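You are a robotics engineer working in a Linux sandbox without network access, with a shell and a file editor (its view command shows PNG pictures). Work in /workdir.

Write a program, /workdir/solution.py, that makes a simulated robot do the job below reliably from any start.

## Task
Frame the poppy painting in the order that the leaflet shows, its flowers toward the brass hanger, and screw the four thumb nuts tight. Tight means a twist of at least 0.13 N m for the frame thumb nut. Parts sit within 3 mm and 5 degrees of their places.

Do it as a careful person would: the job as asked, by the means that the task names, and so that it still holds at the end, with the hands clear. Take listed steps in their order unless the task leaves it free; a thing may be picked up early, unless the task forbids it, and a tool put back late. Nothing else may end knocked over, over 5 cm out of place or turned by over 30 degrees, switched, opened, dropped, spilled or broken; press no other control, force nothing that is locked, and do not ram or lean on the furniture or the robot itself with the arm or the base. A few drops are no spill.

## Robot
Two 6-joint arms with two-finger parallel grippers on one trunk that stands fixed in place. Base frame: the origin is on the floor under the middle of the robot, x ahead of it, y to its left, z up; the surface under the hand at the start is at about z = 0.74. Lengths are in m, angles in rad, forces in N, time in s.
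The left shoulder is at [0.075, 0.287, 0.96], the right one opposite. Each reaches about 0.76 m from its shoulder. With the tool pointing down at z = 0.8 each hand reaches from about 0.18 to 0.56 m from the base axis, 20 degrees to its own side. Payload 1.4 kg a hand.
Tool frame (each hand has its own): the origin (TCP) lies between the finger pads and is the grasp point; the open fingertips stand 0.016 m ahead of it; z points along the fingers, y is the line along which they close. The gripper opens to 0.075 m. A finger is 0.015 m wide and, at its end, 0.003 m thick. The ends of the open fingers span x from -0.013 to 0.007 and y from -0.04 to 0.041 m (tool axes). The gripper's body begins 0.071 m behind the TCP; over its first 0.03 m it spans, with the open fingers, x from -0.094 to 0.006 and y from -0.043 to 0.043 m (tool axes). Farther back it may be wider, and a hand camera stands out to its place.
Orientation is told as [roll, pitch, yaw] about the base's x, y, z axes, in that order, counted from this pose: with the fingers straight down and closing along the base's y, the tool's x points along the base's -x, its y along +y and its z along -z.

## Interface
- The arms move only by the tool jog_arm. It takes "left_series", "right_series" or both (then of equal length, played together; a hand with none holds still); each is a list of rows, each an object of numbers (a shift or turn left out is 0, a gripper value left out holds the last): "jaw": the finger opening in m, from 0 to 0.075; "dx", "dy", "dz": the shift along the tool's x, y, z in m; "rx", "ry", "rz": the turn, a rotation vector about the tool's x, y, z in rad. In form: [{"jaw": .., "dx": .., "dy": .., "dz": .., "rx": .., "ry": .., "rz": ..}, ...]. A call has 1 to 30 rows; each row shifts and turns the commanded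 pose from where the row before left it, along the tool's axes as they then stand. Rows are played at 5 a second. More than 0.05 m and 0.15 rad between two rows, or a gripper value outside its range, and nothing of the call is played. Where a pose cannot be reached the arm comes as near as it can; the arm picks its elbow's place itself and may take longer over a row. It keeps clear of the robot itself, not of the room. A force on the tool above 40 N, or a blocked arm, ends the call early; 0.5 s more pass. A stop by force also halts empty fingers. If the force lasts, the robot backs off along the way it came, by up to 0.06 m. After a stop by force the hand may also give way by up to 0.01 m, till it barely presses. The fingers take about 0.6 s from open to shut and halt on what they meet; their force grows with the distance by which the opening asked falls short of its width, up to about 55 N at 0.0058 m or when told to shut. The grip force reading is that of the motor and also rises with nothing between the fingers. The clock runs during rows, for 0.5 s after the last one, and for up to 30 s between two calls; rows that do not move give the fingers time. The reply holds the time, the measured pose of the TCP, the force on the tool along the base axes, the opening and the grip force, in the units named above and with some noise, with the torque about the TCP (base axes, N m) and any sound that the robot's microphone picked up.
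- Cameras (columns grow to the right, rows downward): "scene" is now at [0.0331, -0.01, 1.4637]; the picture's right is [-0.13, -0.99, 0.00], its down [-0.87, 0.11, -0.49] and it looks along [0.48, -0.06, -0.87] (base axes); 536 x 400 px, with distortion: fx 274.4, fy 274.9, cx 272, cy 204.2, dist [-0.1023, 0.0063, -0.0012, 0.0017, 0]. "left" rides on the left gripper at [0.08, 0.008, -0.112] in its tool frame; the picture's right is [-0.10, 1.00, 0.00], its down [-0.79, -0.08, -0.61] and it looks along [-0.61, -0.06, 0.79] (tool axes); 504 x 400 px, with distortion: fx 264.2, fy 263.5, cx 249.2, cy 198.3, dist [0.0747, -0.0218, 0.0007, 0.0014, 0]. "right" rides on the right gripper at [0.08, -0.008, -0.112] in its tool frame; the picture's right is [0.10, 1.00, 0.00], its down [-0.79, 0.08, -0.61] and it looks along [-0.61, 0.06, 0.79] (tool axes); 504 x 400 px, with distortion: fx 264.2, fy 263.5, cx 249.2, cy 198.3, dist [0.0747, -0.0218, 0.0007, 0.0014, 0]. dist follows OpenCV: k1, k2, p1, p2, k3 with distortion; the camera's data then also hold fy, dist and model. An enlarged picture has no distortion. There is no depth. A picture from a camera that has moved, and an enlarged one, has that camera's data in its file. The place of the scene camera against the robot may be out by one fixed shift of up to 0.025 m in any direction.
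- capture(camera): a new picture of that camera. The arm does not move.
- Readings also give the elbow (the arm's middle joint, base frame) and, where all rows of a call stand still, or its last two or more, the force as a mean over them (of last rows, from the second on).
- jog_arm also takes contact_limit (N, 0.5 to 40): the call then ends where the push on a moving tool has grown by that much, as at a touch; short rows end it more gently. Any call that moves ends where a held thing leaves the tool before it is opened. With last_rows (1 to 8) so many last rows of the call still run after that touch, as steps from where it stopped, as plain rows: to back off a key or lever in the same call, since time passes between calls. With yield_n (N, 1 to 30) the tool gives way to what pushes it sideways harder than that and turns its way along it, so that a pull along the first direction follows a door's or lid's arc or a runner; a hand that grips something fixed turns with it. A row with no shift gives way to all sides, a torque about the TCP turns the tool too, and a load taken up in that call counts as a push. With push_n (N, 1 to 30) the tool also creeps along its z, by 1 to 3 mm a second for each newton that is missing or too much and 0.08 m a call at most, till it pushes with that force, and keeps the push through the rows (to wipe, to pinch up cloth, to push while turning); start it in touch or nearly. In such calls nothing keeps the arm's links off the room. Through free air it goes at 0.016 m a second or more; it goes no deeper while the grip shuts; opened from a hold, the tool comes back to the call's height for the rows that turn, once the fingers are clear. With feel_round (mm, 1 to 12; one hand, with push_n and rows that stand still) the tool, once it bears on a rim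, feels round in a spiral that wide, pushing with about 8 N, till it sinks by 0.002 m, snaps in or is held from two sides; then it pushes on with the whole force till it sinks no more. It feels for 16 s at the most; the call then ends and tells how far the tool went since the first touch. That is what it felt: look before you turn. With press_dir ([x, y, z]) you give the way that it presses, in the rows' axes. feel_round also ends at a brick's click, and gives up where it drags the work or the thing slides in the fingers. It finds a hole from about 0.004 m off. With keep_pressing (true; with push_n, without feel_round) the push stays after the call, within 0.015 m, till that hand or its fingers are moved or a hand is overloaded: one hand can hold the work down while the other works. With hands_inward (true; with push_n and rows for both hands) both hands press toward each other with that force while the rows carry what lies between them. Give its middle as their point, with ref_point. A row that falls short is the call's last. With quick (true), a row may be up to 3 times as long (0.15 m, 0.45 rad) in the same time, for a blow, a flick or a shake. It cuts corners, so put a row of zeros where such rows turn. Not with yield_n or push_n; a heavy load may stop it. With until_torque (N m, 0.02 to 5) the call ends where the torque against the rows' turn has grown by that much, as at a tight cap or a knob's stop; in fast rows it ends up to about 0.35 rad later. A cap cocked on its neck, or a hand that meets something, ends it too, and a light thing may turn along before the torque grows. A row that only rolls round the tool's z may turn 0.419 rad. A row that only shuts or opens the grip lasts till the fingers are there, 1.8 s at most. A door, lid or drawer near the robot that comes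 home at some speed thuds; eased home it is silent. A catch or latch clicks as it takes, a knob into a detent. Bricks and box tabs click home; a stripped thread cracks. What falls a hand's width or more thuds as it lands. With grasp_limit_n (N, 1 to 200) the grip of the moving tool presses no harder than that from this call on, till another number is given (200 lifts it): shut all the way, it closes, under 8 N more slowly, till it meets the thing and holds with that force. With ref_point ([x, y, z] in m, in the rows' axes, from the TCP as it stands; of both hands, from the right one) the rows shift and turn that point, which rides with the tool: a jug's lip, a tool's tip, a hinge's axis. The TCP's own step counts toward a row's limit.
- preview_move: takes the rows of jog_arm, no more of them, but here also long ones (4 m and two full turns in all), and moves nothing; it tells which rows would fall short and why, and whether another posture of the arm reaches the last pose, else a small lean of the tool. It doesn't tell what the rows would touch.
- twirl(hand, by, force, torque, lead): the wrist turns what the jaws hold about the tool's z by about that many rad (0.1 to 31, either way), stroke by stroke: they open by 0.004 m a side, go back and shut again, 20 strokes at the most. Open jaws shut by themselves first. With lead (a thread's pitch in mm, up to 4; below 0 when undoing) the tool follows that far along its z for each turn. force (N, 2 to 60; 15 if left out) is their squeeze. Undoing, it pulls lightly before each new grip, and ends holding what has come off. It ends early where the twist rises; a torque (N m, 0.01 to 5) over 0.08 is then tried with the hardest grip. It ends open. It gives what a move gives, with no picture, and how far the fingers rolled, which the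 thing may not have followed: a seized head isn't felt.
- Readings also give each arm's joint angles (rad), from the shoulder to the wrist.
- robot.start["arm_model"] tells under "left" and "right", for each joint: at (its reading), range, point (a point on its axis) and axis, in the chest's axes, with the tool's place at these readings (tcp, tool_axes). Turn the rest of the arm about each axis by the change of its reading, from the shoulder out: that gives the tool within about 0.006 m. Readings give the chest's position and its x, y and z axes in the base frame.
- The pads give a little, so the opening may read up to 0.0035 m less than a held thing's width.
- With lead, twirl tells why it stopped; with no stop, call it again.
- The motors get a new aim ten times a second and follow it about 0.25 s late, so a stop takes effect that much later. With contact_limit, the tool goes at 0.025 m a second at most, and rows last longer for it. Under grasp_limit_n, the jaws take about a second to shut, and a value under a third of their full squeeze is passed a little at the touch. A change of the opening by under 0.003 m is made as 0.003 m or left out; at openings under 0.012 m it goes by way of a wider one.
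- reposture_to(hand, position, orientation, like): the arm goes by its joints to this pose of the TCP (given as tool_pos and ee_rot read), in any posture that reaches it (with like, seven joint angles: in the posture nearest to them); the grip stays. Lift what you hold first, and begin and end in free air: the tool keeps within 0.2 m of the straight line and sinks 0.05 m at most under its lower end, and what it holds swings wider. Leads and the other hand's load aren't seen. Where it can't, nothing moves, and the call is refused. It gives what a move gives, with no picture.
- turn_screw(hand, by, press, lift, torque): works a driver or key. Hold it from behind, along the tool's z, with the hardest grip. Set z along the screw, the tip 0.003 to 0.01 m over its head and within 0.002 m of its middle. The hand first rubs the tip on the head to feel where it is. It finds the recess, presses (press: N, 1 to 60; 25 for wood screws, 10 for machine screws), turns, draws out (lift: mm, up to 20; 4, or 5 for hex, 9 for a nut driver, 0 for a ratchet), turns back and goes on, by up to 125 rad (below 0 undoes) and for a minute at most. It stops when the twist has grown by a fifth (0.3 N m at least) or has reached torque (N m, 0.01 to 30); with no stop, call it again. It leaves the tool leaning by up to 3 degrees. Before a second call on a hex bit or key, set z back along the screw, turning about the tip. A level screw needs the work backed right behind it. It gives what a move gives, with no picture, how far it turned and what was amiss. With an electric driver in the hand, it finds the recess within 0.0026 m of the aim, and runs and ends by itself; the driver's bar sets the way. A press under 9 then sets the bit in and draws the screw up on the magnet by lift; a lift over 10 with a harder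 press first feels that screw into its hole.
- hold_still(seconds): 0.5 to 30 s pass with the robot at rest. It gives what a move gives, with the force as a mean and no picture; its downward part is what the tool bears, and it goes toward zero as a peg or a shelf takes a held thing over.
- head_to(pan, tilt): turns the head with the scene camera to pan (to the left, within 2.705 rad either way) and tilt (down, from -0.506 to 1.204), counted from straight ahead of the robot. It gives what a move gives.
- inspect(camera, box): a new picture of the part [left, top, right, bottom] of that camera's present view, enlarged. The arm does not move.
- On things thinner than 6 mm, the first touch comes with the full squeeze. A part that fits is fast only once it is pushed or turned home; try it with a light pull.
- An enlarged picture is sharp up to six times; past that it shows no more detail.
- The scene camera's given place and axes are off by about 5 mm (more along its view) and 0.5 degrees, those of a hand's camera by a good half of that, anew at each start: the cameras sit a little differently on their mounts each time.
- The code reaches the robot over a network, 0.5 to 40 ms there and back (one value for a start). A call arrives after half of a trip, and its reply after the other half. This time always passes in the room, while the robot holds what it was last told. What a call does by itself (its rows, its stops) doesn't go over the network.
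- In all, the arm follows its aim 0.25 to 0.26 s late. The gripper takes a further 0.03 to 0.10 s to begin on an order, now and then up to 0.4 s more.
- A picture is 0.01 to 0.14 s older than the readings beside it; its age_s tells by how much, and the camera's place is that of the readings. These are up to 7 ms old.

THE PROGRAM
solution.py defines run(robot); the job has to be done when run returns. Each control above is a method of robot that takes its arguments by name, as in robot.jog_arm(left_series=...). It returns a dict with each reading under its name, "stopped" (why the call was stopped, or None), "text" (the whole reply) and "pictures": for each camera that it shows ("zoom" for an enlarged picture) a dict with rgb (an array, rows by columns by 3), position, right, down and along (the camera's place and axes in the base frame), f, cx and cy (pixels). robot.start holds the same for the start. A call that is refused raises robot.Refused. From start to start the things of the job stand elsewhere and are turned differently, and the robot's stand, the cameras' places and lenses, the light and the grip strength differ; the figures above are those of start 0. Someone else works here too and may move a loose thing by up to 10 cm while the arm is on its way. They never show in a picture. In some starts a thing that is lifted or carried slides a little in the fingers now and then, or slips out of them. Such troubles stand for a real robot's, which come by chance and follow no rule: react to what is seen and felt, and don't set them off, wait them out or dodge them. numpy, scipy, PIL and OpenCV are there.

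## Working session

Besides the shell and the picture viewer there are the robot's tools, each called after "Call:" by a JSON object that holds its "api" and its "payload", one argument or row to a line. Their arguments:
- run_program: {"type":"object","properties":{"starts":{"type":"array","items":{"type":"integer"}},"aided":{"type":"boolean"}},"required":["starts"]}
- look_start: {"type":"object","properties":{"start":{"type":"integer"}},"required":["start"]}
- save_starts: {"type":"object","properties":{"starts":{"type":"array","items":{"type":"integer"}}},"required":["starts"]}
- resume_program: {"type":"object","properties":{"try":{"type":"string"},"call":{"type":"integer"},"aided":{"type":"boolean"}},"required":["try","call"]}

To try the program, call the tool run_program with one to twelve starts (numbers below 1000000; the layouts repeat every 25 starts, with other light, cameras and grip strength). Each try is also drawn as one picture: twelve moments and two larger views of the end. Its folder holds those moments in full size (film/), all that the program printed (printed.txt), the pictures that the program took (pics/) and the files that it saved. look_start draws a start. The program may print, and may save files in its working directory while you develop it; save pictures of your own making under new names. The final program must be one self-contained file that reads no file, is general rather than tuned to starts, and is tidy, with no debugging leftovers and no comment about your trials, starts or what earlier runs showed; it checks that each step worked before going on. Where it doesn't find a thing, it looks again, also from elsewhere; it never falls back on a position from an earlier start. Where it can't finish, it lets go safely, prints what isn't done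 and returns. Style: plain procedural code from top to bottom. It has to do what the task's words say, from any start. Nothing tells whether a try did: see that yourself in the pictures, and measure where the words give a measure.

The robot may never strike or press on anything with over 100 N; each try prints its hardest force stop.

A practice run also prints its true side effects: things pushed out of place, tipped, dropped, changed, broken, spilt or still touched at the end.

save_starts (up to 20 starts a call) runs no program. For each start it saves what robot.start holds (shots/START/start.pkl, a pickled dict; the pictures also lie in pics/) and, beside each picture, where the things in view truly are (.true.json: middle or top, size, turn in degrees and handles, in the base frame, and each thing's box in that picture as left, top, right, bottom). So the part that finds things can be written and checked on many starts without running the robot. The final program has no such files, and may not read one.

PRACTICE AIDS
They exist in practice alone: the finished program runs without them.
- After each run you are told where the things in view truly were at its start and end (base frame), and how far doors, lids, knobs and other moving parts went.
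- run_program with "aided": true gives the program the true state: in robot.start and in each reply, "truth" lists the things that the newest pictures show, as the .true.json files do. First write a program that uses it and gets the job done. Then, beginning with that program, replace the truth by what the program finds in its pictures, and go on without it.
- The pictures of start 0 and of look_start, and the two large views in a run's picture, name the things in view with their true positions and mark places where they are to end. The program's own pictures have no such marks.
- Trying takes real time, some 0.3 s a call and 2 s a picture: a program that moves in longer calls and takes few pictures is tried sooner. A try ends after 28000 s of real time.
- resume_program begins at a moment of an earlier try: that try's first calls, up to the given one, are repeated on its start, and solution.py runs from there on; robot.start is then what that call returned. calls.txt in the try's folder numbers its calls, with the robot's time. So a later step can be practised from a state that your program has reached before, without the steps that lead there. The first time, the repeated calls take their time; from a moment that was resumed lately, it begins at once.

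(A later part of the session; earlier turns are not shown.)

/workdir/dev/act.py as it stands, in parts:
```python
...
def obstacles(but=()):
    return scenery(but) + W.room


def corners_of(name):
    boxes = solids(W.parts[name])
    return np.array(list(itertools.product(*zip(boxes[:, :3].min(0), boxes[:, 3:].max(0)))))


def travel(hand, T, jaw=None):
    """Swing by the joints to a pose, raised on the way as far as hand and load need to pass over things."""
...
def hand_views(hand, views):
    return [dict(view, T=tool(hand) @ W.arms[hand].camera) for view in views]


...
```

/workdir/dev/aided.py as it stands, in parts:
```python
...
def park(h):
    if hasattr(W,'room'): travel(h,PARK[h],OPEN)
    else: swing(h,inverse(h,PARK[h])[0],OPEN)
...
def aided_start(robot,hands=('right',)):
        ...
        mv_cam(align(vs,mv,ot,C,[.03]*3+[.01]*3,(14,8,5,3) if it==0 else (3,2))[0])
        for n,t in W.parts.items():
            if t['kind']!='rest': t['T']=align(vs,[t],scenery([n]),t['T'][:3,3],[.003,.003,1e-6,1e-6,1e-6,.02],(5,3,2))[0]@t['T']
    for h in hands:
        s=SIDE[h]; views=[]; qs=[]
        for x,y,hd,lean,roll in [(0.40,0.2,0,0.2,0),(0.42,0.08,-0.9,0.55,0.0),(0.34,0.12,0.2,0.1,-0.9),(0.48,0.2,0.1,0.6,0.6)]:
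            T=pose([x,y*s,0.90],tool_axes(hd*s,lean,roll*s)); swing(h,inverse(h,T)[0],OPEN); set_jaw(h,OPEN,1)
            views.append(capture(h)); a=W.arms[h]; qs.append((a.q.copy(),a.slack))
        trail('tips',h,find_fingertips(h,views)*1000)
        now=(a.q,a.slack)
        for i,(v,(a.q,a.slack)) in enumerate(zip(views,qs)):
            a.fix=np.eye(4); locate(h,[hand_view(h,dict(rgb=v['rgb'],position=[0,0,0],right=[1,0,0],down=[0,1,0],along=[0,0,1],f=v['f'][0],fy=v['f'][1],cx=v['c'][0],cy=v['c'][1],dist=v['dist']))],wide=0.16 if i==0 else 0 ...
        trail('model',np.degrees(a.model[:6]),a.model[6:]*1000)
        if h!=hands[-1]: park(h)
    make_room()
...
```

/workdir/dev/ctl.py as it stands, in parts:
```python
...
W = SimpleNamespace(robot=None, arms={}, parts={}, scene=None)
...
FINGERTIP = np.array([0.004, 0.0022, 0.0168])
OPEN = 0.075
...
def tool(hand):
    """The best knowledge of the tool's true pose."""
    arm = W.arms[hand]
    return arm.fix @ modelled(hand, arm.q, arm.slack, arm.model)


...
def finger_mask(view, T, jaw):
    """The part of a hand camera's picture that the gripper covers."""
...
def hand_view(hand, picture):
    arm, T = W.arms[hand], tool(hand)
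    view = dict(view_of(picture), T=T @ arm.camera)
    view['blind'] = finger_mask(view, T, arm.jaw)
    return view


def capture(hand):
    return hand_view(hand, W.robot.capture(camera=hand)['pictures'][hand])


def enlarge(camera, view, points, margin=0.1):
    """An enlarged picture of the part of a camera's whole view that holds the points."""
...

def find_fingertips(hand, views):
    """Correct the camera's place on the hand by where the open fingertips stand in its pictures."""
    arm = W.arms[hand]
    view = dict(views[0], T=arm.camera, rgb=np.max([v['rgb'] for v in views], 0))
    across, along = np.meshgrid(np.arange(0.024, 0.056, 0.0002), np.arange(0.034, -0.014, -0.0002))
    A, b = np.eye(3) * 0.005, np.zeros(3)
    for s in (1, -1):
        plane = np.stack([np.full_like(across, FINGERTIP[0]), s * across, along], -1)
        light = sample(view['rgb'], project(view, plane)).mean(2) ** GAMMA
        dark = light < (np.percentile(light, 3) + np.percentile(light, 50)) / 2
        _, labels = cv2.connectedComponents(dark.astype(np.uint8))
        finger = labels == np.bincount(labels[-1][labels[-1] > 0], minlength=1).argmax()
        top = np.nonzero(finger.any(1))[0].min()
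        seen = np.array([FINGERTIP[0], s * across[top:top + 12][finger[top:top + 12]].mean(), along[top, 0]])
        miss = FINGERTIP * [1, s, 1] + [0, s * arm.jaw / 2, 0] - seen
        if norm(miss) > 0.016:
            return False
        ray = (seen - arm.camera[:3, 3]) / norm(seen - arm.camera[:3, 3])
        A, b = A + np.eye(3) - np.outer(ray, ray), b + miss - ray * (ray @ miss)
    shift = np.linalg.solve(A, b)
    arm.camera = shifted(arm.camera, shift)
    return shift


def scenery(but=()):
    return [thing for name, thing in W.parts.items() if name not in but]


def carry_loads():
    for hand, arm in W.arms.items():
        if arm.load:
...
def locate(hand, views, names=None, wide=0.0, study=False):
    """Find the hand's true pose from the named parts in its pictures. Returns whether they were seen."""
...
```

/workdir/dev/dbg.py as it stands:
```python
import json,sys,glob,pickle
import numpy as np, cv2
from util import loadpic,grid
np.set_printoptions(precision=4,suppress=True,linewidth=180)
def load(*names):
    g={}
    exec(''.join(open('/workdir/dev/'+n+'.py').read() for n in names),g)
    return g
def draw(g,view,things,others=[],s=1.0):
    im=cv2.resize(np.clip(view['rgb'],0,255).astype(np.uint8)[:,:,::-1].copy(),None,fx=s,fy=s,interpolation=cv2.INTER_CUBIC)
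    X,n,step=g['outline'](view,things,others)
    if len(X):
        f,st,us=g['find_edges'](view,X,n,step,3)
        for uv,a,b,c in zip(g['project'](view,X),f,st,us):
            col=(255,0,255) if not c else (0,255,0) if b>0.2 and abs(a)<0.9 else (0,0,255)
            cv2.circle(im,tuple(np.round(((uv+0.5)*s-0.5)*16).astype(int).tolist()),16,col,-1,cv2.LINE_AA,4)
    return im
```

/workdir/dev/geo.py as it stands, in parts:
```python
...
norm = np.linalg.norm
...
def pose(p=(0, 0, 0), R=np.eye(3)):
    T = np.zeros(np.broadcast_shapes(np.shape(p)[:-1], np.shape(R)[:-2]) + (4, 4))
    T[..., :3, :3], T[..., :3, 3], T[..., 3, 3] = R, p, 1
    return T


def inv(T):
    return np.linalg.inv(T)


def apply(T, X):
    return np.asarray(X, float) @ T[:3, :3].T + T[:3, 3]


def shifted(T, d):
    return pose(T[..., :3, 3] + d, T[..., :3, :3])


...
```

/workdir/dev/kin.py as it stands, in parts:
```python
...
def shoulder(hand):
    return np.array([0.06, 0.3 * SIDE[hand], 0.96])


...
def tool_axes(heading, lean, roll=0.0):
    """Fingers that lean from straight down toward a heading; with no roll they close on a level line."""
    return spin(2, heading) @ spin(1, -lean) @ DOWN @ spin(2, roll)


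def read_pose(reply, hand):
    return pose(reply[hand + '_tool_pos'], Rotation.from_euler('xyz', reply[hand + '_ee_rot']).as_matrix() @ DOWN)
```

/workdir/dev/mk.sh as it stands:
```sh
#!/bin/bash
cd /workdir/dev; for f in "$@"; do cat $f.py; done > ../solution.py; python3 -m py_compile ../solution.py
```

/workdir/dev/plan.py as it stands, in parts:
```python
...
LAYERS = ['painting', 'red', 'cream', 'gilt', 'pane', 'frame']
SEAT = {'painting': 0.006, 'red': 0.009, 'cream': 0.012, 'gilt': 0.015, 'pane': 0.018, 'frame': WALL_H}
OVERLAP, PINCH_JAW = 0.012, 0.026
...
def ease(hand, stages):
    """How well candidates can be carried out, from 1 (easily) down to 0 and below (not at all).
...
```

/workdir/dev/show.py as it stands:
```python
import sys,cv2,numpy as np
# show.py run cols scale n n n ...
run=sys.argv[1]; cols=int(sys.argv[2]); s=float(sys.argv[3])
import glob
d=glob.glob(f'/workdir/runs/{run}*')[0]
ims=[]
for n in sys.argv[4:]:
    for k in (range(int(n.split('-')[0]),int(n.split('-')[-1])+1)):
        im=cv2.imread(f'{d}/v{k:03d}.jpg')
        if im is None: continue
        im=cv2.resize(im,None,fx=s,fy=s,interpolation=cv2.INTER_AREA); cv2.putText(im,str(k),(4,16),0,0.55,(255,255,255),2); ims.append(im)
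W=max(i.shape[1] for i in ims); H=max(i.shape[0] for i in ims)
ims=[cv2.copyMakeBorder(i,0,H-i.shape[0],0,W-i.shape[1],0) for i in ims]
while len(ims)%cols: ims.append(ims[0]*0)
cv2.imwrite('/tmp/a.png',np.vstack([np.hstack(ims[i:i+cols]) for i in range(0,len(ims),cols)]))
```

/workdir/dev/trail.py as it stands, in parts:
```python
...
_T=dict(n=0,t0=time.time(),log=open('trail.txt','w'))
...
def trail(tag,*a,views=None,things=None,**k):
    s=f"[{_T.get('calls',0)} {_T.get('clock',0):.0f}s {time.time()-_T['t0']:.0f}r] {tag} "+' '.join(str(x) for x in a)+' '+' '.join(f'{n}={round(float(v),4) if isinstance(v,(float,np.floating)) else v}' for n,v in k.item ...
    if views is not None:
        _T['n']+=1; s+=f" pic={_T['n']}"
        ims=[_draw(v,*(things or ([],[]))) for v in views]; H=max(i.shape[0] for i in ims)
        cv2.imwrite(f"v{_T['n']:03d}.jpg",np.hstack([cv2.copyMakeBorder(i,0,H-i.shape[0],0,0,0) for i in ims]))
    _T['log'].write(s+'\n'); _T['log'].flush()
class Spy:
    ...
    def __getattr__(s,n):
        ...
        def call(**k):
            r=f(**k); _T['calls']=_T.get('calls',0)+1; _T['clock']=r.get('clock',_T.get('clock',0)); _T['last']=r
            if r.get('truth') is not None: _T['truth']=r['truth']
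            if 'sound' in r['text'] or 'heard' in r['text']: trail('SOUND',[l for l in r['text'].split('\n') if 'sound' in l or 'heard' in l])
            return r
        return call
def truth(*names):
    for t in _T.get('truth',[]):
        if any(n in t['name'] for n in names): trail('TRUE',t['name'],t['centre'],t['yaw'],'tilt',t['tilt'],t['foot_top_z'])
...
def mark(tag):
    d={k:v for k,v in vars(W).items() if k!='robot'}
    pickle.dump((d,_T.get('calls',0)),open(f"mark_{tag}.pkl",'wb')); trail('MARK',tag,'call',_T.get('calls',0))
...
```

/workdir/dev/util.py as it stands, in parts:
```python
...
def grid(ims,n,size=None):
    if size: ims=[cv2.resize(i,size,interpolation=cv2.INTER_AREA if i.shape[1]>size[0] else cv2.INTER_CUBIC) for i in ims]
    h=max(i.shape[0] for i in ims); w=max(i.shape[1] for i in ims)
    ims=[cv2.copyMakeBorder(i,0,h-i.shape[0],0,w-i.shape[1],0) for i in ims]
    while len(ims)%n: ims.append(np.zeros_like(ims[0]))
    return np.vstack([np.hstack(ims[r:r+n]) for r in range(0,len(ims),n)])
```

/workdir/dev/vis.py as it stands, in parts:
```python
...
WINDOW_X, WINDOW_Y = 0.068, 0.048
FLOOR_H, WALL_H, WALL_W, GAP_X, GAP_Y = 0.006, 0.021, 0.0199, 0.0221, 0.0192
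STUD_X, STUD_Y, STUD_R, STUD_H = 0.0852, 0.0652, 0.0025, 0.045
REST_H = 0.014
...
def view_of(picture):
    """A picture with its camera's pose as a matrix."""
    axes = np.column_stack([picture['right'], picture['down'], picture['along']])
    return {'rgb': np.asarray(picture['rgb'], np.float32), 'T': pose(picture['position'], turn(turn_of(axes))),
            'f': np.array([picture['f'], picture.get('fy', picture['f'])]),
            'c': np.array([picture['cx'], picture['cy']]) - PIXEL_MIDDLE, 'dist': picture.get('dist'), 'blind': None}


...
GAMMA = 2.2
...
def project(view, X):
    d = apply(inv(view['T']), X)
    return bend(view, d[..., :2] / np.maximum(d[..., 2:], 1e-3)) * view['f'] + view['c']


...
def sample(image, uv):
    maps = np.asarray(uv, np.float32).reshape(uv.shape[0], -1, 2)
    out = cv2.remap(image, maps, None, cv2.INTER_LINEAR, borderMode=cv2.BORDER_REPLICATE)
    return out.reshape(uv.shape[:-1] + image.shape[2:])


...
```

View /workdir/runs/019_start24/film.png

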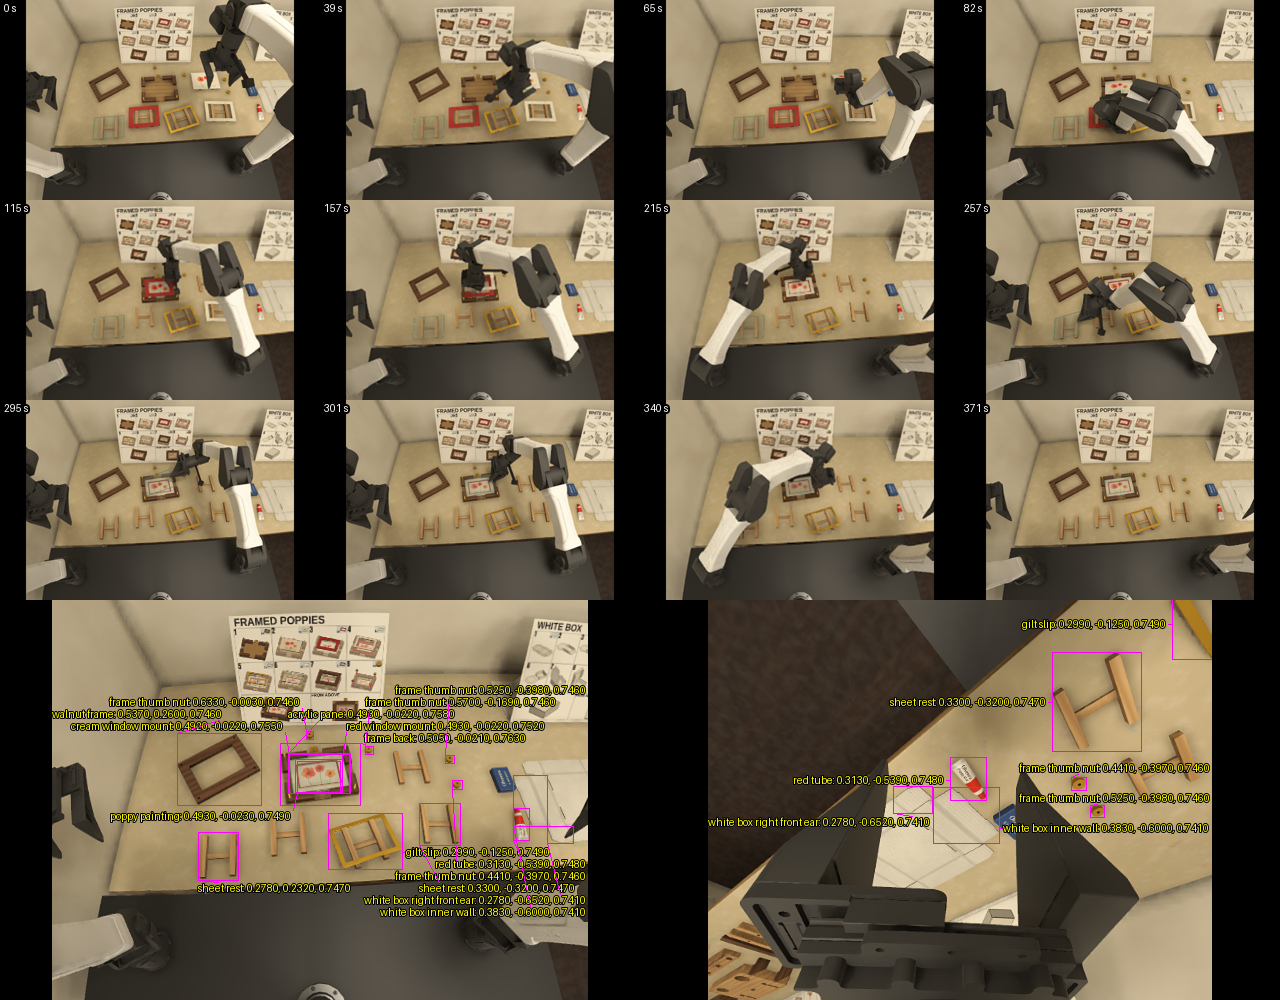

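```bash
cd /workdir/runs/019_start24; sed -n '1,12p' trail.txt | cut -c1-210; sed -n '201,250p' trail.txt | cut -c1-200 | grep -v settle; cd /workdir/dev; python3 show.py 019 3 1 1-4 34 36 19 20 21
```

```text
[17 22s 13r] tips left [-9.11 -8.59 14.87] 
[17 22s 13r] locate left share=0.8771 count=263 off=[-12.09   3.51  19.17 -31.09 -41.89  48.6 ] pic=1
[17 22s 14r] locate left share=0.8164 count=435 off=[ 11.81  14.12  -6.52  30.71   2.31 -25.36] pic=2
[17 22s 14r] locate left share=0.8864 count=351 off=[  0.13 -18.76   4.4   -1.67  -1.06   4.64] pic=3
[17 22s 14r] locate left share=0.8633 count=221 off=[ -3.36   6.55  -4.28  -7.37 -14.84  -1.53] pic=4
[17 22s 15r] model [-0.69 -1.94 -0.18  0.39 -0.74  2.32] [  1.45   2.19   8.16   4.73 -11.83   3.04   5.18   0.28  -3.42   3.66] 
[30 44s 25r] tips right [ 1.81  0.81 -3.97] 
[30 44s 26r] locate right share=0.851 count=340 off=[  1.85  -2.38   3.67 -27.32   6.73  54.91] pic=5
[30 44s 26r] locate right share=0.6842 count=354 off=[ 1.81 -5.11 -1.22  2.82 16.85 -1.53] pic=6
[30 44s 26r] locate right share=0.8789 count=368 off=[ -0.36   2.11   1.39 -13.48   2.14   0.56] pic=7
[30 44s 27r] locate right share=0.8687 count=225 off=[  0.92   0.12  -2.91  10.43 -17.06   2.21] pic=8
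[30 44s 27r] model [ 0.84 -0.6   0.16  1.29  0.6  -2.42] [ 2.04  2.97 -4.34  6.99 10.51 -2.81  1.41 -3.19 -1.97  3.88] 
[169 256s 215r] snap closed  pic=84
[170 257s 216r] stopped right why=stopped in row 4 (right hand): the held thing left the tool; the commanded pose is now the measured one
[170 257s 216r] lifted 0.0037 30.6 [ 0.4 -0.1 -1.7] 
[171 257s 216r] TRUE pane [0.28, 0.239, 0.77] yaw -86.0 tilt 22 [0.74, 0.8] in back [-282.09 -184.59   30.  ] back [0.505, -0.021, 0.763] -84.0 
[173 260s 219r] up 0.0019 28.3 [-0.9 -0.1 -2.8] 
[174 260s 219r] refit pane [ 0.24  0.72 -0.92 -3.41 21.96 20.1 ] share=0.9327 count=388 pic=85
[175 260s 220r] TRUE pane [0.277, 0.239, 0.815] yaw -86.0 tilt 39 [0.766, 0.864] in back [-282.41 -187.57   75.  ] back [0.505, -0.021, 0.763] -84.0 
[176 260s 220r] TRUE sheet rest [0.278, 0.232, 0.747] yaw -88.0 tilt 0 [0.74, 0.754] 
[176 260s 220r] MARK pane_held call 176 
[176 260s 220r] travel right [489.05 -95.22 861.98] lift=0.015 room=0.002 margin=0.33
[178 265s 224r] locate right share=0.2083 count=131 off=[-16.86   2.63  16.37 -25.11  25.54 -62.75] pic=86
[178 265s 224r] refit back [ 13.45  -2.16   0.    -0.    -0.   104.72] share=0.8383 count=140 pic=87
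[178 265s 224r] locate right share=0.7976 count=134 off=[ 0.16 -0.26 -0.33  3.92  1.3  -0.35] pic=88
[179 265s 225r] refit pane [ 1.71  0.37 -0.65 -5.01 -7.22 -1.3 ] share=0.8167 count=303 pic=89
[183 272s 232r] locate right share=0.6875 count=101 off=[ 1.22 -1.72  0.78  1.95 -3.04 -4.14] pic=90
[184 272s 232r] refit pane [-1.21 -0.33 -0.08 -2.28  5.45  0.29] share=0.7135 count=244 pic=91
[184 272s 232r] over pane [ 0.28 -1.69 -0.11] 
[185 272s 233r] TRUE pane [0.491, -0.021, 0.795] yaw -84.0 tilt 21 [0.767, 0.823] in back [-1.46 -1.92 55.  ] back [0.505, -0.021, 0.763] -84.0 
[189 280s 238r] locate right share=0.7442 count=97 off=[-0.97  1.64  0.18  0.23 -0.39  2.98] pic=92
[190 280s 239r] refit pane [ 0.03 -0.05 -0.06 -0.76  0.16  0.57] share=0.7674 count=264 pic=93
[190 280s 239r] over pane [-2.73  0.08 -2.52] 
[191 280s 239r] TRUE pane [0.492, -0.017, 0.797] yaw -84.0 tilt 21 [0.769, 0.825] in back [-5.34 -0.51 57.  ] back [0.505, -0.021, 0.763] -84.0 
[195 287s 245r] locate right share=0.685 count=88 off=[ 0.66 -0.85  0.07  0.69  0.19 -1.99] pic=94
[196 287s 246r] refit pane [-0.29  0.18  0.41  4.76  3.2   1.34] share=0.7703 count=265 pic=95
[196 287s 246r] over pane [-2.13 -0.12 -3.22] 
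[197 287s 246r] TRUE pane [0.493, -0.018, 0.797] yaw -84.0 tilt 21 [0.769, 0.825] in back [-4.24  0.38 57.  ] back [0.505, -0.021, 0.763] -84.0 
[201 295s 252r] locate right share=0.6897 count=103 off=[-0.67  1.1  -0.28 -1.01 -0.07  2.86] pic=96
[202 295s 252r] refit pane [-0.19  0.    0.17  1.61  1.33  1.51] share=0.7368 count=252 pic=97
[202 295s 252r] over pane [-1.92 -0.37 -0.17] 
[203 295s 253r] TRUE pane [0.493, -0.018, 0.795] yaw -84.0 tilt 22 [0.765, 0.824] in back [-4.24  0.38 55.  ] back [0.505, -0.021, 0.763] -84.0 
[203 295s 253r] MARK pane_over call 203 
[204 296s 253r] down [-5.8  0.9  2.8] 
[205 296s 254r] TRUE pane [0.492, -0.018, 0.788] yaw -84.0 tilt 22 [0.759, 0.818] in back [-4.34 -0.62 48.  ] back [0.505, -0.021, 0.763] -84.0 
[207 298s 256r] TRUE pane [0.492, -0.019, 0.784] yaw -84.0 tilt 21 [0.757, 0.812] in back [-3.35 -0.72 44.  ] back [0.505, -0.021, 0.763] -84.0 
[209 301s 261r] TRUE pane [0.494, -0.022, 0.765] yaw -83.0 tilt 6 [0.757, 0.774] in back [-0.16  0.96 25.  ] back [0.505, -0.021, 0.763] -84.0 
[210 301s 262r] snap low  pic=98
[213 304s 265r] locate right share=0.7078 count=110 off=[-0.24 -0.43 -2.13 -0.49 -0.07  1.31] pic=99
[213 304s 265r] refit pane [-0.23 -0.   -1.91  4.53 16.67 11.96] share=0.4583 count=33 pic=100
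```

View /tmp/a.png

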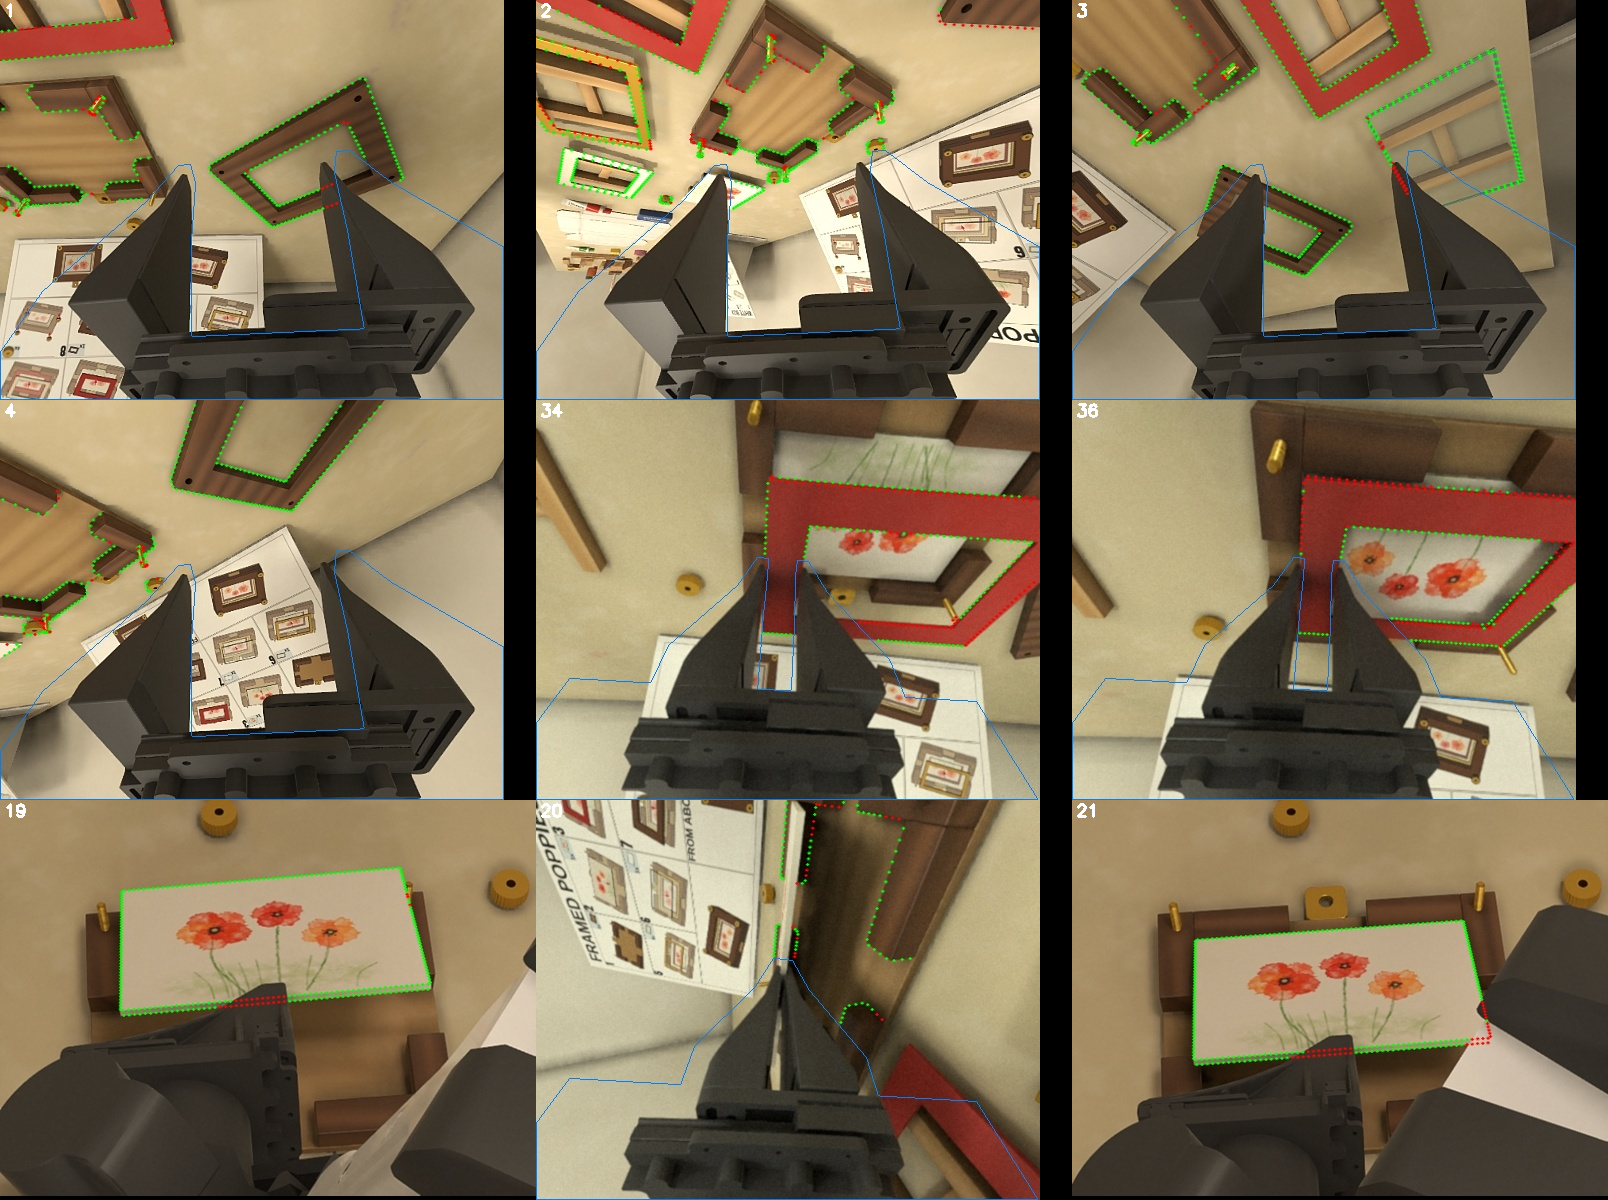

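```bash
cd /workdir/runs/019_start24; ls pics | head -8; ls pics | wc -l; du -sh .; df -h /workdir | tail -1; sed -n '28,36p' calls.txt | cut -c1-150; cat /workdir/dev/util.py | head -30; cat /workdir/dev/t8.py
```

```text
000_left.json
000_left.png
000_right.json
000_right.png
000_scene.json
000_scene.png
003_scene.json
003_scene.png
212
68M	.
/dev/vda        252G  2.0G   80G   3% /
28 43.8 s jog_arm
29 44.5 s jog_arm
30 44.5 s capture
31 51.4 s jog_arm
32 51.4 s capture
33 54.2 s jog_arm
34 56.5 s jog_arm
35 56.5 s capture
36 57.7 s jog_arm
import json, pickle, numpy as np, cv2
def loadpic(base):
    p=json.load(open(base+'.json'))
    for k in ('position','right','down','along','dist'):
        if k in p: p[k]=np.array(p[k],float)
    p['rgb']=cv2.imread(base+'.png')[:,:,::-1].copy()
    return p
def proj(p,X):
    X=np.asarray(X,float); d=X-p['position']
    z=d@p['along']; x=d@p['right']/z; y=d@p['down']/z
    if 'dist' in p:
        k1,k2,p1,p2,k3=p['dist']; r=x*x+y*y; s=1+k1*r+k2*r*r+k3*r**3
        x,y=x*s+2*p1*x*y+p2*(r+2*x*x), y*s+p1*(r+2*y*y)+2*p2*x*y
    return np.stack([p['cx']+p['f']*x,p['cy']+p.get('fy',p['f'])*y],-1)
def ray(p,uv):
    uv=np.asarray(uv,float)
    x=(uv[...,0]-p['cx'])/p['f']; y=(uv[...,1]-p['cy'])/p.get('fy',p['f'])
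    if 'dist' in p:
        k1,k2,p1,p2,k3=p['dist']; x0,y0=x,y
        for _ in range(12):
            r=x*x+y*y; s=1+k1*r+k2*r*r+k3*r**3
            x,y=(x0-2*p1*x*y-p2*(r+2*x*x))/s,(y0-p1*(r+2*y*y)-2*p2*x*y)/s
    return x[...,None]*p['right']+y[...,None]*p['down']+p['along']
def onz(p,uv,z):
    d=ray(p,uv); return p['position']+d*((z-p['position'][2])/d[...,2])[...,None]
def grid(ims,n,size=None):
    if size: ims=[cv2.resize(i,size,interpolation=cv2.INTER_AREA if i.shape[1]>size[0] else cv2.INTER_CUBIC) for i in ims]
    h=max(i.shape[0] for i in ims); w=max(i.shape[1] for i in ims)
    ims=[cv2.copyMakeBorder(i,0,h-i.shape[0],0,w-i.shape[1],0) for i in ims]
    while len(ims)%n: ims.append(np.zeros_like(ims[0]))
from dbg import *
g=load('geo','kin','vis'); globals().update(g)
# rectify hand pictures onto tool plane x=0.004 (y across, z along), 0.1 mm/px
Y,Z=np.meshgrid(np.arange(0.025,0.07,0.0001),np.arange(0.025,-0.045,-0.0001))
out=[]; tips=[]
for sg in (1,-1):
  for h in ('left','right'):
    acc=[]
    for s in range(30):
        st=pickle.load(open(f'../shots/{s}/start.pkl','rb')); v=view_of(st['pictures'][h]); v['T']=inv(read_pose(st,h))@v['T']
        if s<3 and sg==1: print(h,v['T'][:3,3],v['T'][:3,2],v['f'],v['c'])
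        X=np.stack([0*Y+0.004,sg*Y,Z],-1); im=sample(v['rgb'],project(v,X)); acc.append(im)
        m=(im.max(2)<75)&((im[...,0]+5)/(im[...,2]+5)<1.55)
        n,lab=cv2.connectedComponents(cv2.morphologyEx(m.astype(np.uint8),cv2.MORPH_OPEN,np.ones((7,7)))); l=lab[500,170]
        if l:
            ys,xs=np.nonzero(lab==l); k=ys<ys.min()+10; tips.append((sg,h=='left',s,Y[0,int(xs[k].mean())]*1000,Z[ys.min(),0]*1000))
    out.append(np.median(acc,0).astype(np.uint8)[:,:,::-1].copy())
    if h=='right': out.append(acc[5].astype(np.uint8)[:,:,::-1].copy())
for im in out:
    for y in np.arange(0.03,0.07,0.01):
        for z in np.arange(0.02,-0.045,-0.01): cv2.circle(im,(int((y-.025)*1e4),int((.025-z)*1e4)),3,(0,255,255),-1)
t=np.array(tips); t=t[t[:,4]<24]
for sg in (1,-1):
    for l in (0,1): k=(t[:,0]==sg)&(t[:,1]==l); print(sg,l,k.sum(),np.median(t[k,3:],0),t[k,3:].std(0))
cv2.imwrite('/tmp/a.png',cv2.resize(grid(out,6),None,fx=.55,fy=.55,interpolation=cv2.INTER_AREA))
```

```bash
cd /workdir/dev; ls ../runs/019_start24/pics | grep -E "left.png" | head -6; cat > t9.py <<'E'
from dbg import *
g=load('geo','kin','vis'); globals().update(g)
st=pickle.load(open('../shots/24/start.pkl','rb'))
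out=[]
for h,ns in (('left',sorted(glob.glob('../runs/019_start24/pics/*left.png'))[1:5]),('right',sorted(glob.glob('../runs/019_start24/pics/*right.png'))[1:5])):
    v=view_of(st['pictures'][h]); v['T']=inv(read_pose(st,h))@v['T']; print(h,v['T'][:3,3],v['f'],v['c'])
    ims=[cv2.imread(n)[:,:,::-1].astype(np.float32) for n in ns]
    Y,Z=np.meshgrid(np.arange(0.024,0.056,0.0002),np.arange(0.034,-0.014,-0.0002))
    for sg in (1,-1):
        for im in ims+[np.max(ims,0)]:
            o=sample(im,project(v,np.stack([0*Y+0.004,sg*Y,Z],-1))); out.append(o.astype(np.uint8)[:,:,::-1].copy())
cv2.imwrite('/tmp/a.png',grid(out,10))
E
python3 t9.py
```

```text
000_left.png
008_left.png
012_left.png
016_left.png
020_left.png
145_left.png
left [ 0.0803  0.0085 -0.112 ] [264.2 263.5] [249.2 198.3]
right [ 0.0798 -0.007  -0.111 ] [264.2 263.5] [249.2 198.3]
```

View /tmp/a.png

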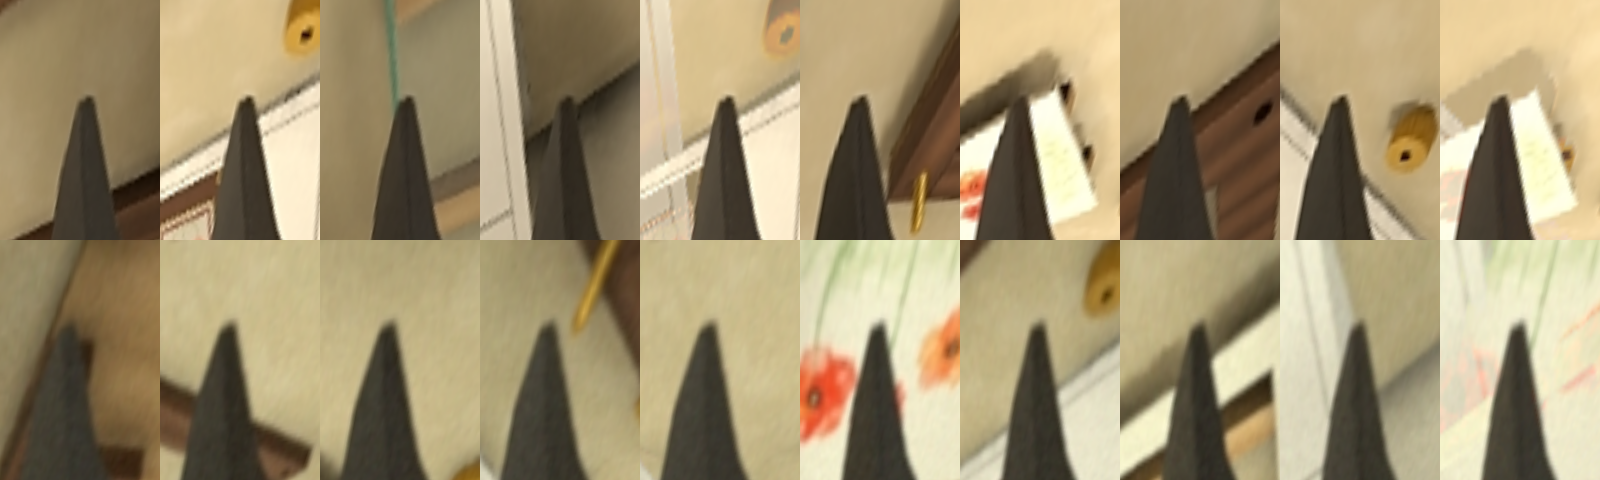

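```bash
cd /workdir/dev; python3 - <<'E'
s=open('ctl.py').read()
a=s.index('def find_fingertips'); b=s.index('def scenery')
s=s[:a]+'''def find_fingertips(hand, views):
    """Correct the camera's place on the hand by where the open fingertips stand in its pictures."""
    arm = W.arms[hand]
    view = dict(views[0], T=arm.camera, rgb=np.max([v['rgb'] for v in views], 0))
    across, along = np.meshgrid(np.arange(0.024, 0.056, 0.0002), np.arange(0.034, -0.014, -0.0002))
    A, b = np.eye(3) * 0.005, np.zeros(3)
    for s in (1, -1):
        plane = np.stack([np.full_like(across, FINGERTIP[0]), s * across, along], -1)
        light = sample(view['rgb'], project(view, plane))[..., 0] ** GAMMA
        dark = np.percentile(light, 4)
        limit = dark + 0.15 * (np.median(light) - dark)
        for _ in range(2):
            labels = cv2.connectedComponents((light < limit).astype(np.uint8))[1]
            finger = labels == np.bincount(labels[-1][labels[-1] > 0], minlength=1).argmax()
            top = np.nonzero(finger.any(1))[0].min()
            middle = across[top:top + 12][finger[top:top + 12]].mean()
            beyond = np.hypot(across - middle, along - along[top, 0] - 0.003) < 0.0015
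            limit = (dark + light[beyond].mean()) / 2 if beyond.any() else limit
        seen = np.array([FINGERTIP[0], s * middle, along[top, 0]])
        miss = FINGERTIP * [1, s, 1] + [0, s * arm.jaw / 2, 0] - seen
        ray = (seen - arm.camera[:3, 3]) / norm(seen - arm.camera[:3, 3])
        A, b = A + np.eye(3) - np.outer(ray, ray), b + miss - ray * (ray @ miss)
    shift = np.linalg.solve(A, b)
    trail('tips', hand, shift * 1000)
    if norm(shift) < 0.012:
        arm.camera = shifted(arm.camera, shift)
    return norm(shift) < 0.012


'''+s[b:]
open('ctl.py','w').write(s)
s=open('aided.py').read()
s=s.replace("trail('tips',h,find_fingertips(h,views)*1000)","find_fingertips(h,views); a=W.arms[h]")
s=s.replace("locate(h,[hand_view(h,dict(rgb=v['rgb'],position=[0,0,0],right=[1,0,0],down=[0,1,0],along=[0,0,1],f=v['f'][0],fy=v['f'][1],cx=v['c'][0],cy=v['c'][1],dist=v['dist']))]","locate(h,[dict(v,blind=finger_mask(dict(v,T=a.camera),np.eye(4),a.jaw))]")
open('aided.py','w').write(s)
s=open('trail.py').read()
s=s.replace("""        cv2.imwrite(f"v{""","""        pickle.dump((tag,a,[{k:x for k,x in v.items() if k not in('rgb','blind')} for v in views],things,{h:(tool(h),m.jaw) for h,m in W.arms.items()}),open(f"v{_T['n']:03d}.pkl",'wb'))
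        cv2.imwrite(f"v{""")
s=s.replace("""            if r.get('truth') is not None""","""            if n in('capture','inspect'):
                _T['src']=max(__import__('glob').glob('/nonexistent') or [None])
                for c,p in r.get('pictures',{}).items(): p['src']=(_T['calls'],k.get('camera'),n)
            if r.get('truth') is not None""").replace("                _T['src']=max(__import__('glob').glob('/nonexistent') or [None])\n","")
s=s.replace("def truth(*names):","""_view_of=view_of
def view_of(p): return dict(_view_of(p),src=p.get('src'))
def truth(*names):""")
s=s.replace("""        pickle.dump((tag,a,[{k:x for k,x in v.items() if k not in('rgb','blind')} for v in views]""","""        pickle.dump((tag,a,[dict(v,rgb=cv2.imencode('.jpg',np.clip(v['rgb'],0,255).astype(np.uint8),[cv2.IMWRITE_JPEG_QUALITY,98,cv2.IMWRITE_JPEG_SAMPLING_FACTOR,cv2.IMWRITE_JPEG_SAMPLING_FACTOR_444])[1],blind=None if v['blind'] is None else np.packbits(v['blind']>0)) for v in views]""")
open('trail.py','w').write(s)
s=open('vis.py').read()
s=s.replace("0.006, 0.021, 0.0199, 0.0221, 0.0192","0.008, 0.023, 0.02, 0.022, 0.019").replace("0.0852, 0.0652","0.085, 0.065")
open('vis.py','w').write(s)
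s=open('plan.py').read()
s=s.replace("{'painting': 0.006, 'red': 0.009, 'cream': 0.012, 'gilt': 0.015, 'pane': 0.018,","{'painting': 0.008, 'red': 0.011, 'cream': 0.014, 'gilt': 0.017, 'pane': 0.020,")
open('plan.py','w').write(s)
open('dbg.py','a').write('''
def loadv(run,n):
    tag,a,views,things,tools=pickle.load(open(glob.glob(f'/workdir/runs/{run}*/v{n:03d}.pkl')[0],'rb'))
    for v in views:
        v['rgb']=cv2.imdecode(v['rgb'],1).astype(np.float32)
        if v['blind'] is not None: v['blind']=np.unpackbits(v['blind']).reshape(v['rgb'].shape[:2]).astype(np.float32)
    return tag,a,views,things,tools
''')
E
cat > exp15.py <<'E'
def run(robot):
    aided_start(robot,('left','right')); mark('cal')
    for h,names in (('right',['back','red','cream','gilt','painting']),('left',['frame','pane','back'])):
        for name in names:
            c=W.parts[name]['T'][:3,3]; sw=np.arctan2(*(c-shoulder(h))[1::-1]); k=0
            for hd,lean,roll in [(0,0.1,0),(0,-0.3,0),(0.9,0.3,0),(-0.9,0.3,0),(0,0.3,1.5),(0,0.3,-1.5),(0,0.6,0)]:
                R=tool_axes(sw+hd,lean,roll); cam=pose(R=R)@W.arms[h].camera
                T=pose(c-cam[:3,:3]@(np.array([0,-0.33,1])*0.235)-cam[:3,3],R)
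                if T[2,3]<0.815 or ease(h,[(T[None],OPEN,obstacles())])[0]<0.2 or k>=(6 if name=='back' else 3): continue
                k+=1; travel(h,T,OPEN); v=capture(h); locate(h,[v],wide=0.06,study=True); v=hand_views(h,[v])[0]
                z=enlarge(h,v,apply(W.parts[name]['T'],corners_of(name)),0.02); locate(h,[v,z],[name])
        park(h)
E
./mk.sh geo kin vis ctl plan act trail aided exp15
```

```text
(no output)
```

Call:
{"api": "run_program", "payload": {
  "starts": [21,30],
  "aided": true
}}

```text
start 21: the program ran to its end; ended at 183 s after 121 calls; force stops 0; side effects: none; picture: runs/020_start21/film.png
truly, at the start (base frame, m): frame back middle [0.426, 0.019, 0.763], turned -89.0 degrees; poppy painting middle [0.405, -0.189, 0.755], turned -103.0 degrees; red window mount middle [0.249, 0.116, 0.755], turned -92.0 degrees; cream window mount middle [0.244, -0.275, 0.755], turned -85.0 degrees; gilt slip middle [0.241, -0.073, 0.755], turned -81.0 degrees; acrylic pane middle [0.271, 0.288, 0.755], turned -95.0 degrees; walnut frame middle [0.472, 0.314, 0.746], turned 21.0 degrees; frame thumb nut middle [0.438, -0.337, 0.746], turned -154.0 degrees; frame thumb nut middle [0.57, -0.051, 0.746], turned -82.0 degrees; frame thumb nut middle [0.653, -0.285, 0.746], turned -125.0 degrees; frame thumb nut middle [0.334, -0.422, 0.746], turned 151.0 degrees; sheet rest middle [0.249, 0.116, 0.747], turned -92.0 degrees; sheet rest middle [0.241, -0.073, 0.747], turned -81.0 degrees; sheet rest middle [0.271, 0.288, 0.747], turned -95.0 degrees; sheet rest middle [0.405, -0.189, 0.747], turned -103.0 degrees; sheet rest middle [0.244, -0.275, 0.747], turned -85.0 degrees
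truly, at the end (base frame, m): frame back middle [0.426, 0.019, 0.763], turned -89.0 degrees; poppy painting middle [0.405, -0.189, 0.755], turned -103.0 degrees; red window mount middle [0.249, 0.116, 0.755], turned -92.0 degrees; cream window mount middle [0.244, -0.275, 0.755], turned -85.0 degrees; gilt slip middle [0.241, -0.073, 0.755], turned -81.0 degrees; acrylic pane middle [0.271, 0.288, 0.755], turned -95.0 degrees; walnut frame middle [0.472, 0.314, 0.746], turned 21.0 degrees; frame thumb nut middle [0.438, -0.337, 0.746], turned -154.0 degrees; frame thumb nut middle [0.57, -0.051, 0.746], turned -82.0 degrees; frame thumb nut middle [0.653, -0.285, 0.746], turned -125.0 degrees; frame thumb nut middle [0.334, -0.422, 0.746], turned 151.0 degrees; sheet rest middle [0.271, 0.288, 0.747], turned -95.0 degrees; red tube middle [0.263, -0.489, 0.748], turned -5.0 degrees; white box right front ear middle [0.228, -0.602, 0.741], turned to -0.0 degrees (shut 90.0, open 0.0); sheet rest middle [0.244, -0.275, 0.747], turned -85.0 degrees; white box inner wall middle [0.333, -0.55, 0.741], turned to -0.0 degrees (shut 90.0, open 0.0)
truly, parts that move: white box right front ear turns from 90 (shut) to 0 (open) degrees: -0 at the start, -0 to -0 on the way, -0 at the end; white box inner wall turns from 90 (shut) to 0 (open) degrees: -0 at the start, -0 to -0 on the way, -0 at the end

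start 30: the program ran to its end; ended at 181 s after 116 calls; force stops 0; side effects: none; picture: runs/020_start30/film.png
truly, at the start (base frame, m): frame back middle [0.52, 0.101, 0.763], turned -96.0 degrees; poppy painting middle [0.491, -0.17, 0.755], turned -89.0 degrees; red window mount middle [0.33, 0.156, 0.755], turned -98.0 degrees; cream window mount middle [0.336, -0.22, 0.755], turned -89.0 degrees; gilt slip middle [0.336, -0.026, 0.755], turned -89.0 degrees; acrylic pane middle [0.335, 0.351, 0.755], turned -89.0 degrees; walnut frame middle [0.552, 0.381, 0.746], turned -22.0 degrees; frame thumb nut middle [0.598, -0.038, 0.746], turned -45.0 degrees; frame thumb nut middle [0.613, -0.25, 0.746], turned 163.0 degrees; frame thumb nut middle [0.486, -0.379, 0.746], turned 118.0 degrees; frame thumb nut middle [0.527, -0.3, 0.746], turned -100.0 degrees; sheet rest middle [0.33, 0.156, 0.747], turned -98.0 degrees; red tube middle [0.363, -0.439, 0.748], turned -5.0 degrees; white box right front ear middle [0.328, -0.551, 0.741], turned to -0.0 degrees (shut 90.0, open 0.0); sheet rest middle [0.336, -0.026, 0.747], turned -89.0 degrees; white box inner wall middle [0.433, -0.5, 0.741], turned to -0.0 degrees (shut 90.0, open 0.0)
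truly, at the end (base frame, m): frame back middle [0.52, 0.101, 0.763], turned -96.0 degrees; poppy painting middle [0.491, -0.17, 0.755], turned -89.0 degrees; red window mount middle [0.33, 0.156, 0.755], turned -98.0 degrees; cream window mount middle [0.336, -0.22, 0.755], turned -89.0 degrees; gilt slip middle [0.336, -0.026, 0.755], turned -89.0 degrees; acrylic pane middle [0.335, 0.351, 0.755], turned -89.0 degrees; walnut frame middle [0.552, 0.381, 0.746], turned -22.0 degrees; frame thumb nut middle [0.598, -0.038, 0.746], turned -45.0 degrees; frame thumb nut middle [0.613, -0.25, 0.746], turned 163.0 degrees; frame thumb nut middle [0.486, -0.379, 0.746], turned 118.0 degrees; frame thumb nut middle [0.527, -0.3, 0.746], turned -100.0 degrees; sheet rest middle [0.335, 0.351, 0.747], turned -89.0 degrees; red tube middle [0.363, -0.439, 0.748], turned -5.0 degrees; white box right front ear middle [0.328, -0.551, 0.741], turned to -0.0 degrees (shut 90.0, open 0.0); sheet rest middle [0.33, 0.156, 0.747], turned -98.0 degrees; white box right side middle [0.328, -0.653, 0.741], turned to -0.0 degrees (shut 90.0, open 0.0)
truly, parts that move: white box right front ear turns from 90 (shut) to 0 (open) degrees: -0 at the start, -0 to -0 on the way, -0 at the end; white box inner wall turns from 90 (shut) to 0 (open) degrees: -0 at the start, -0 to -0 on the way, -0 at the end; white box wall top turns from 90 (shut) to 0 (open) degrees: -0 at the start, -0 to -0 on the way, -0 at the end; white box right side turns from 90 (shut) to 0 (open) degrees: -0 at the start, -0 to -0 on the way, -0 at the end
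```

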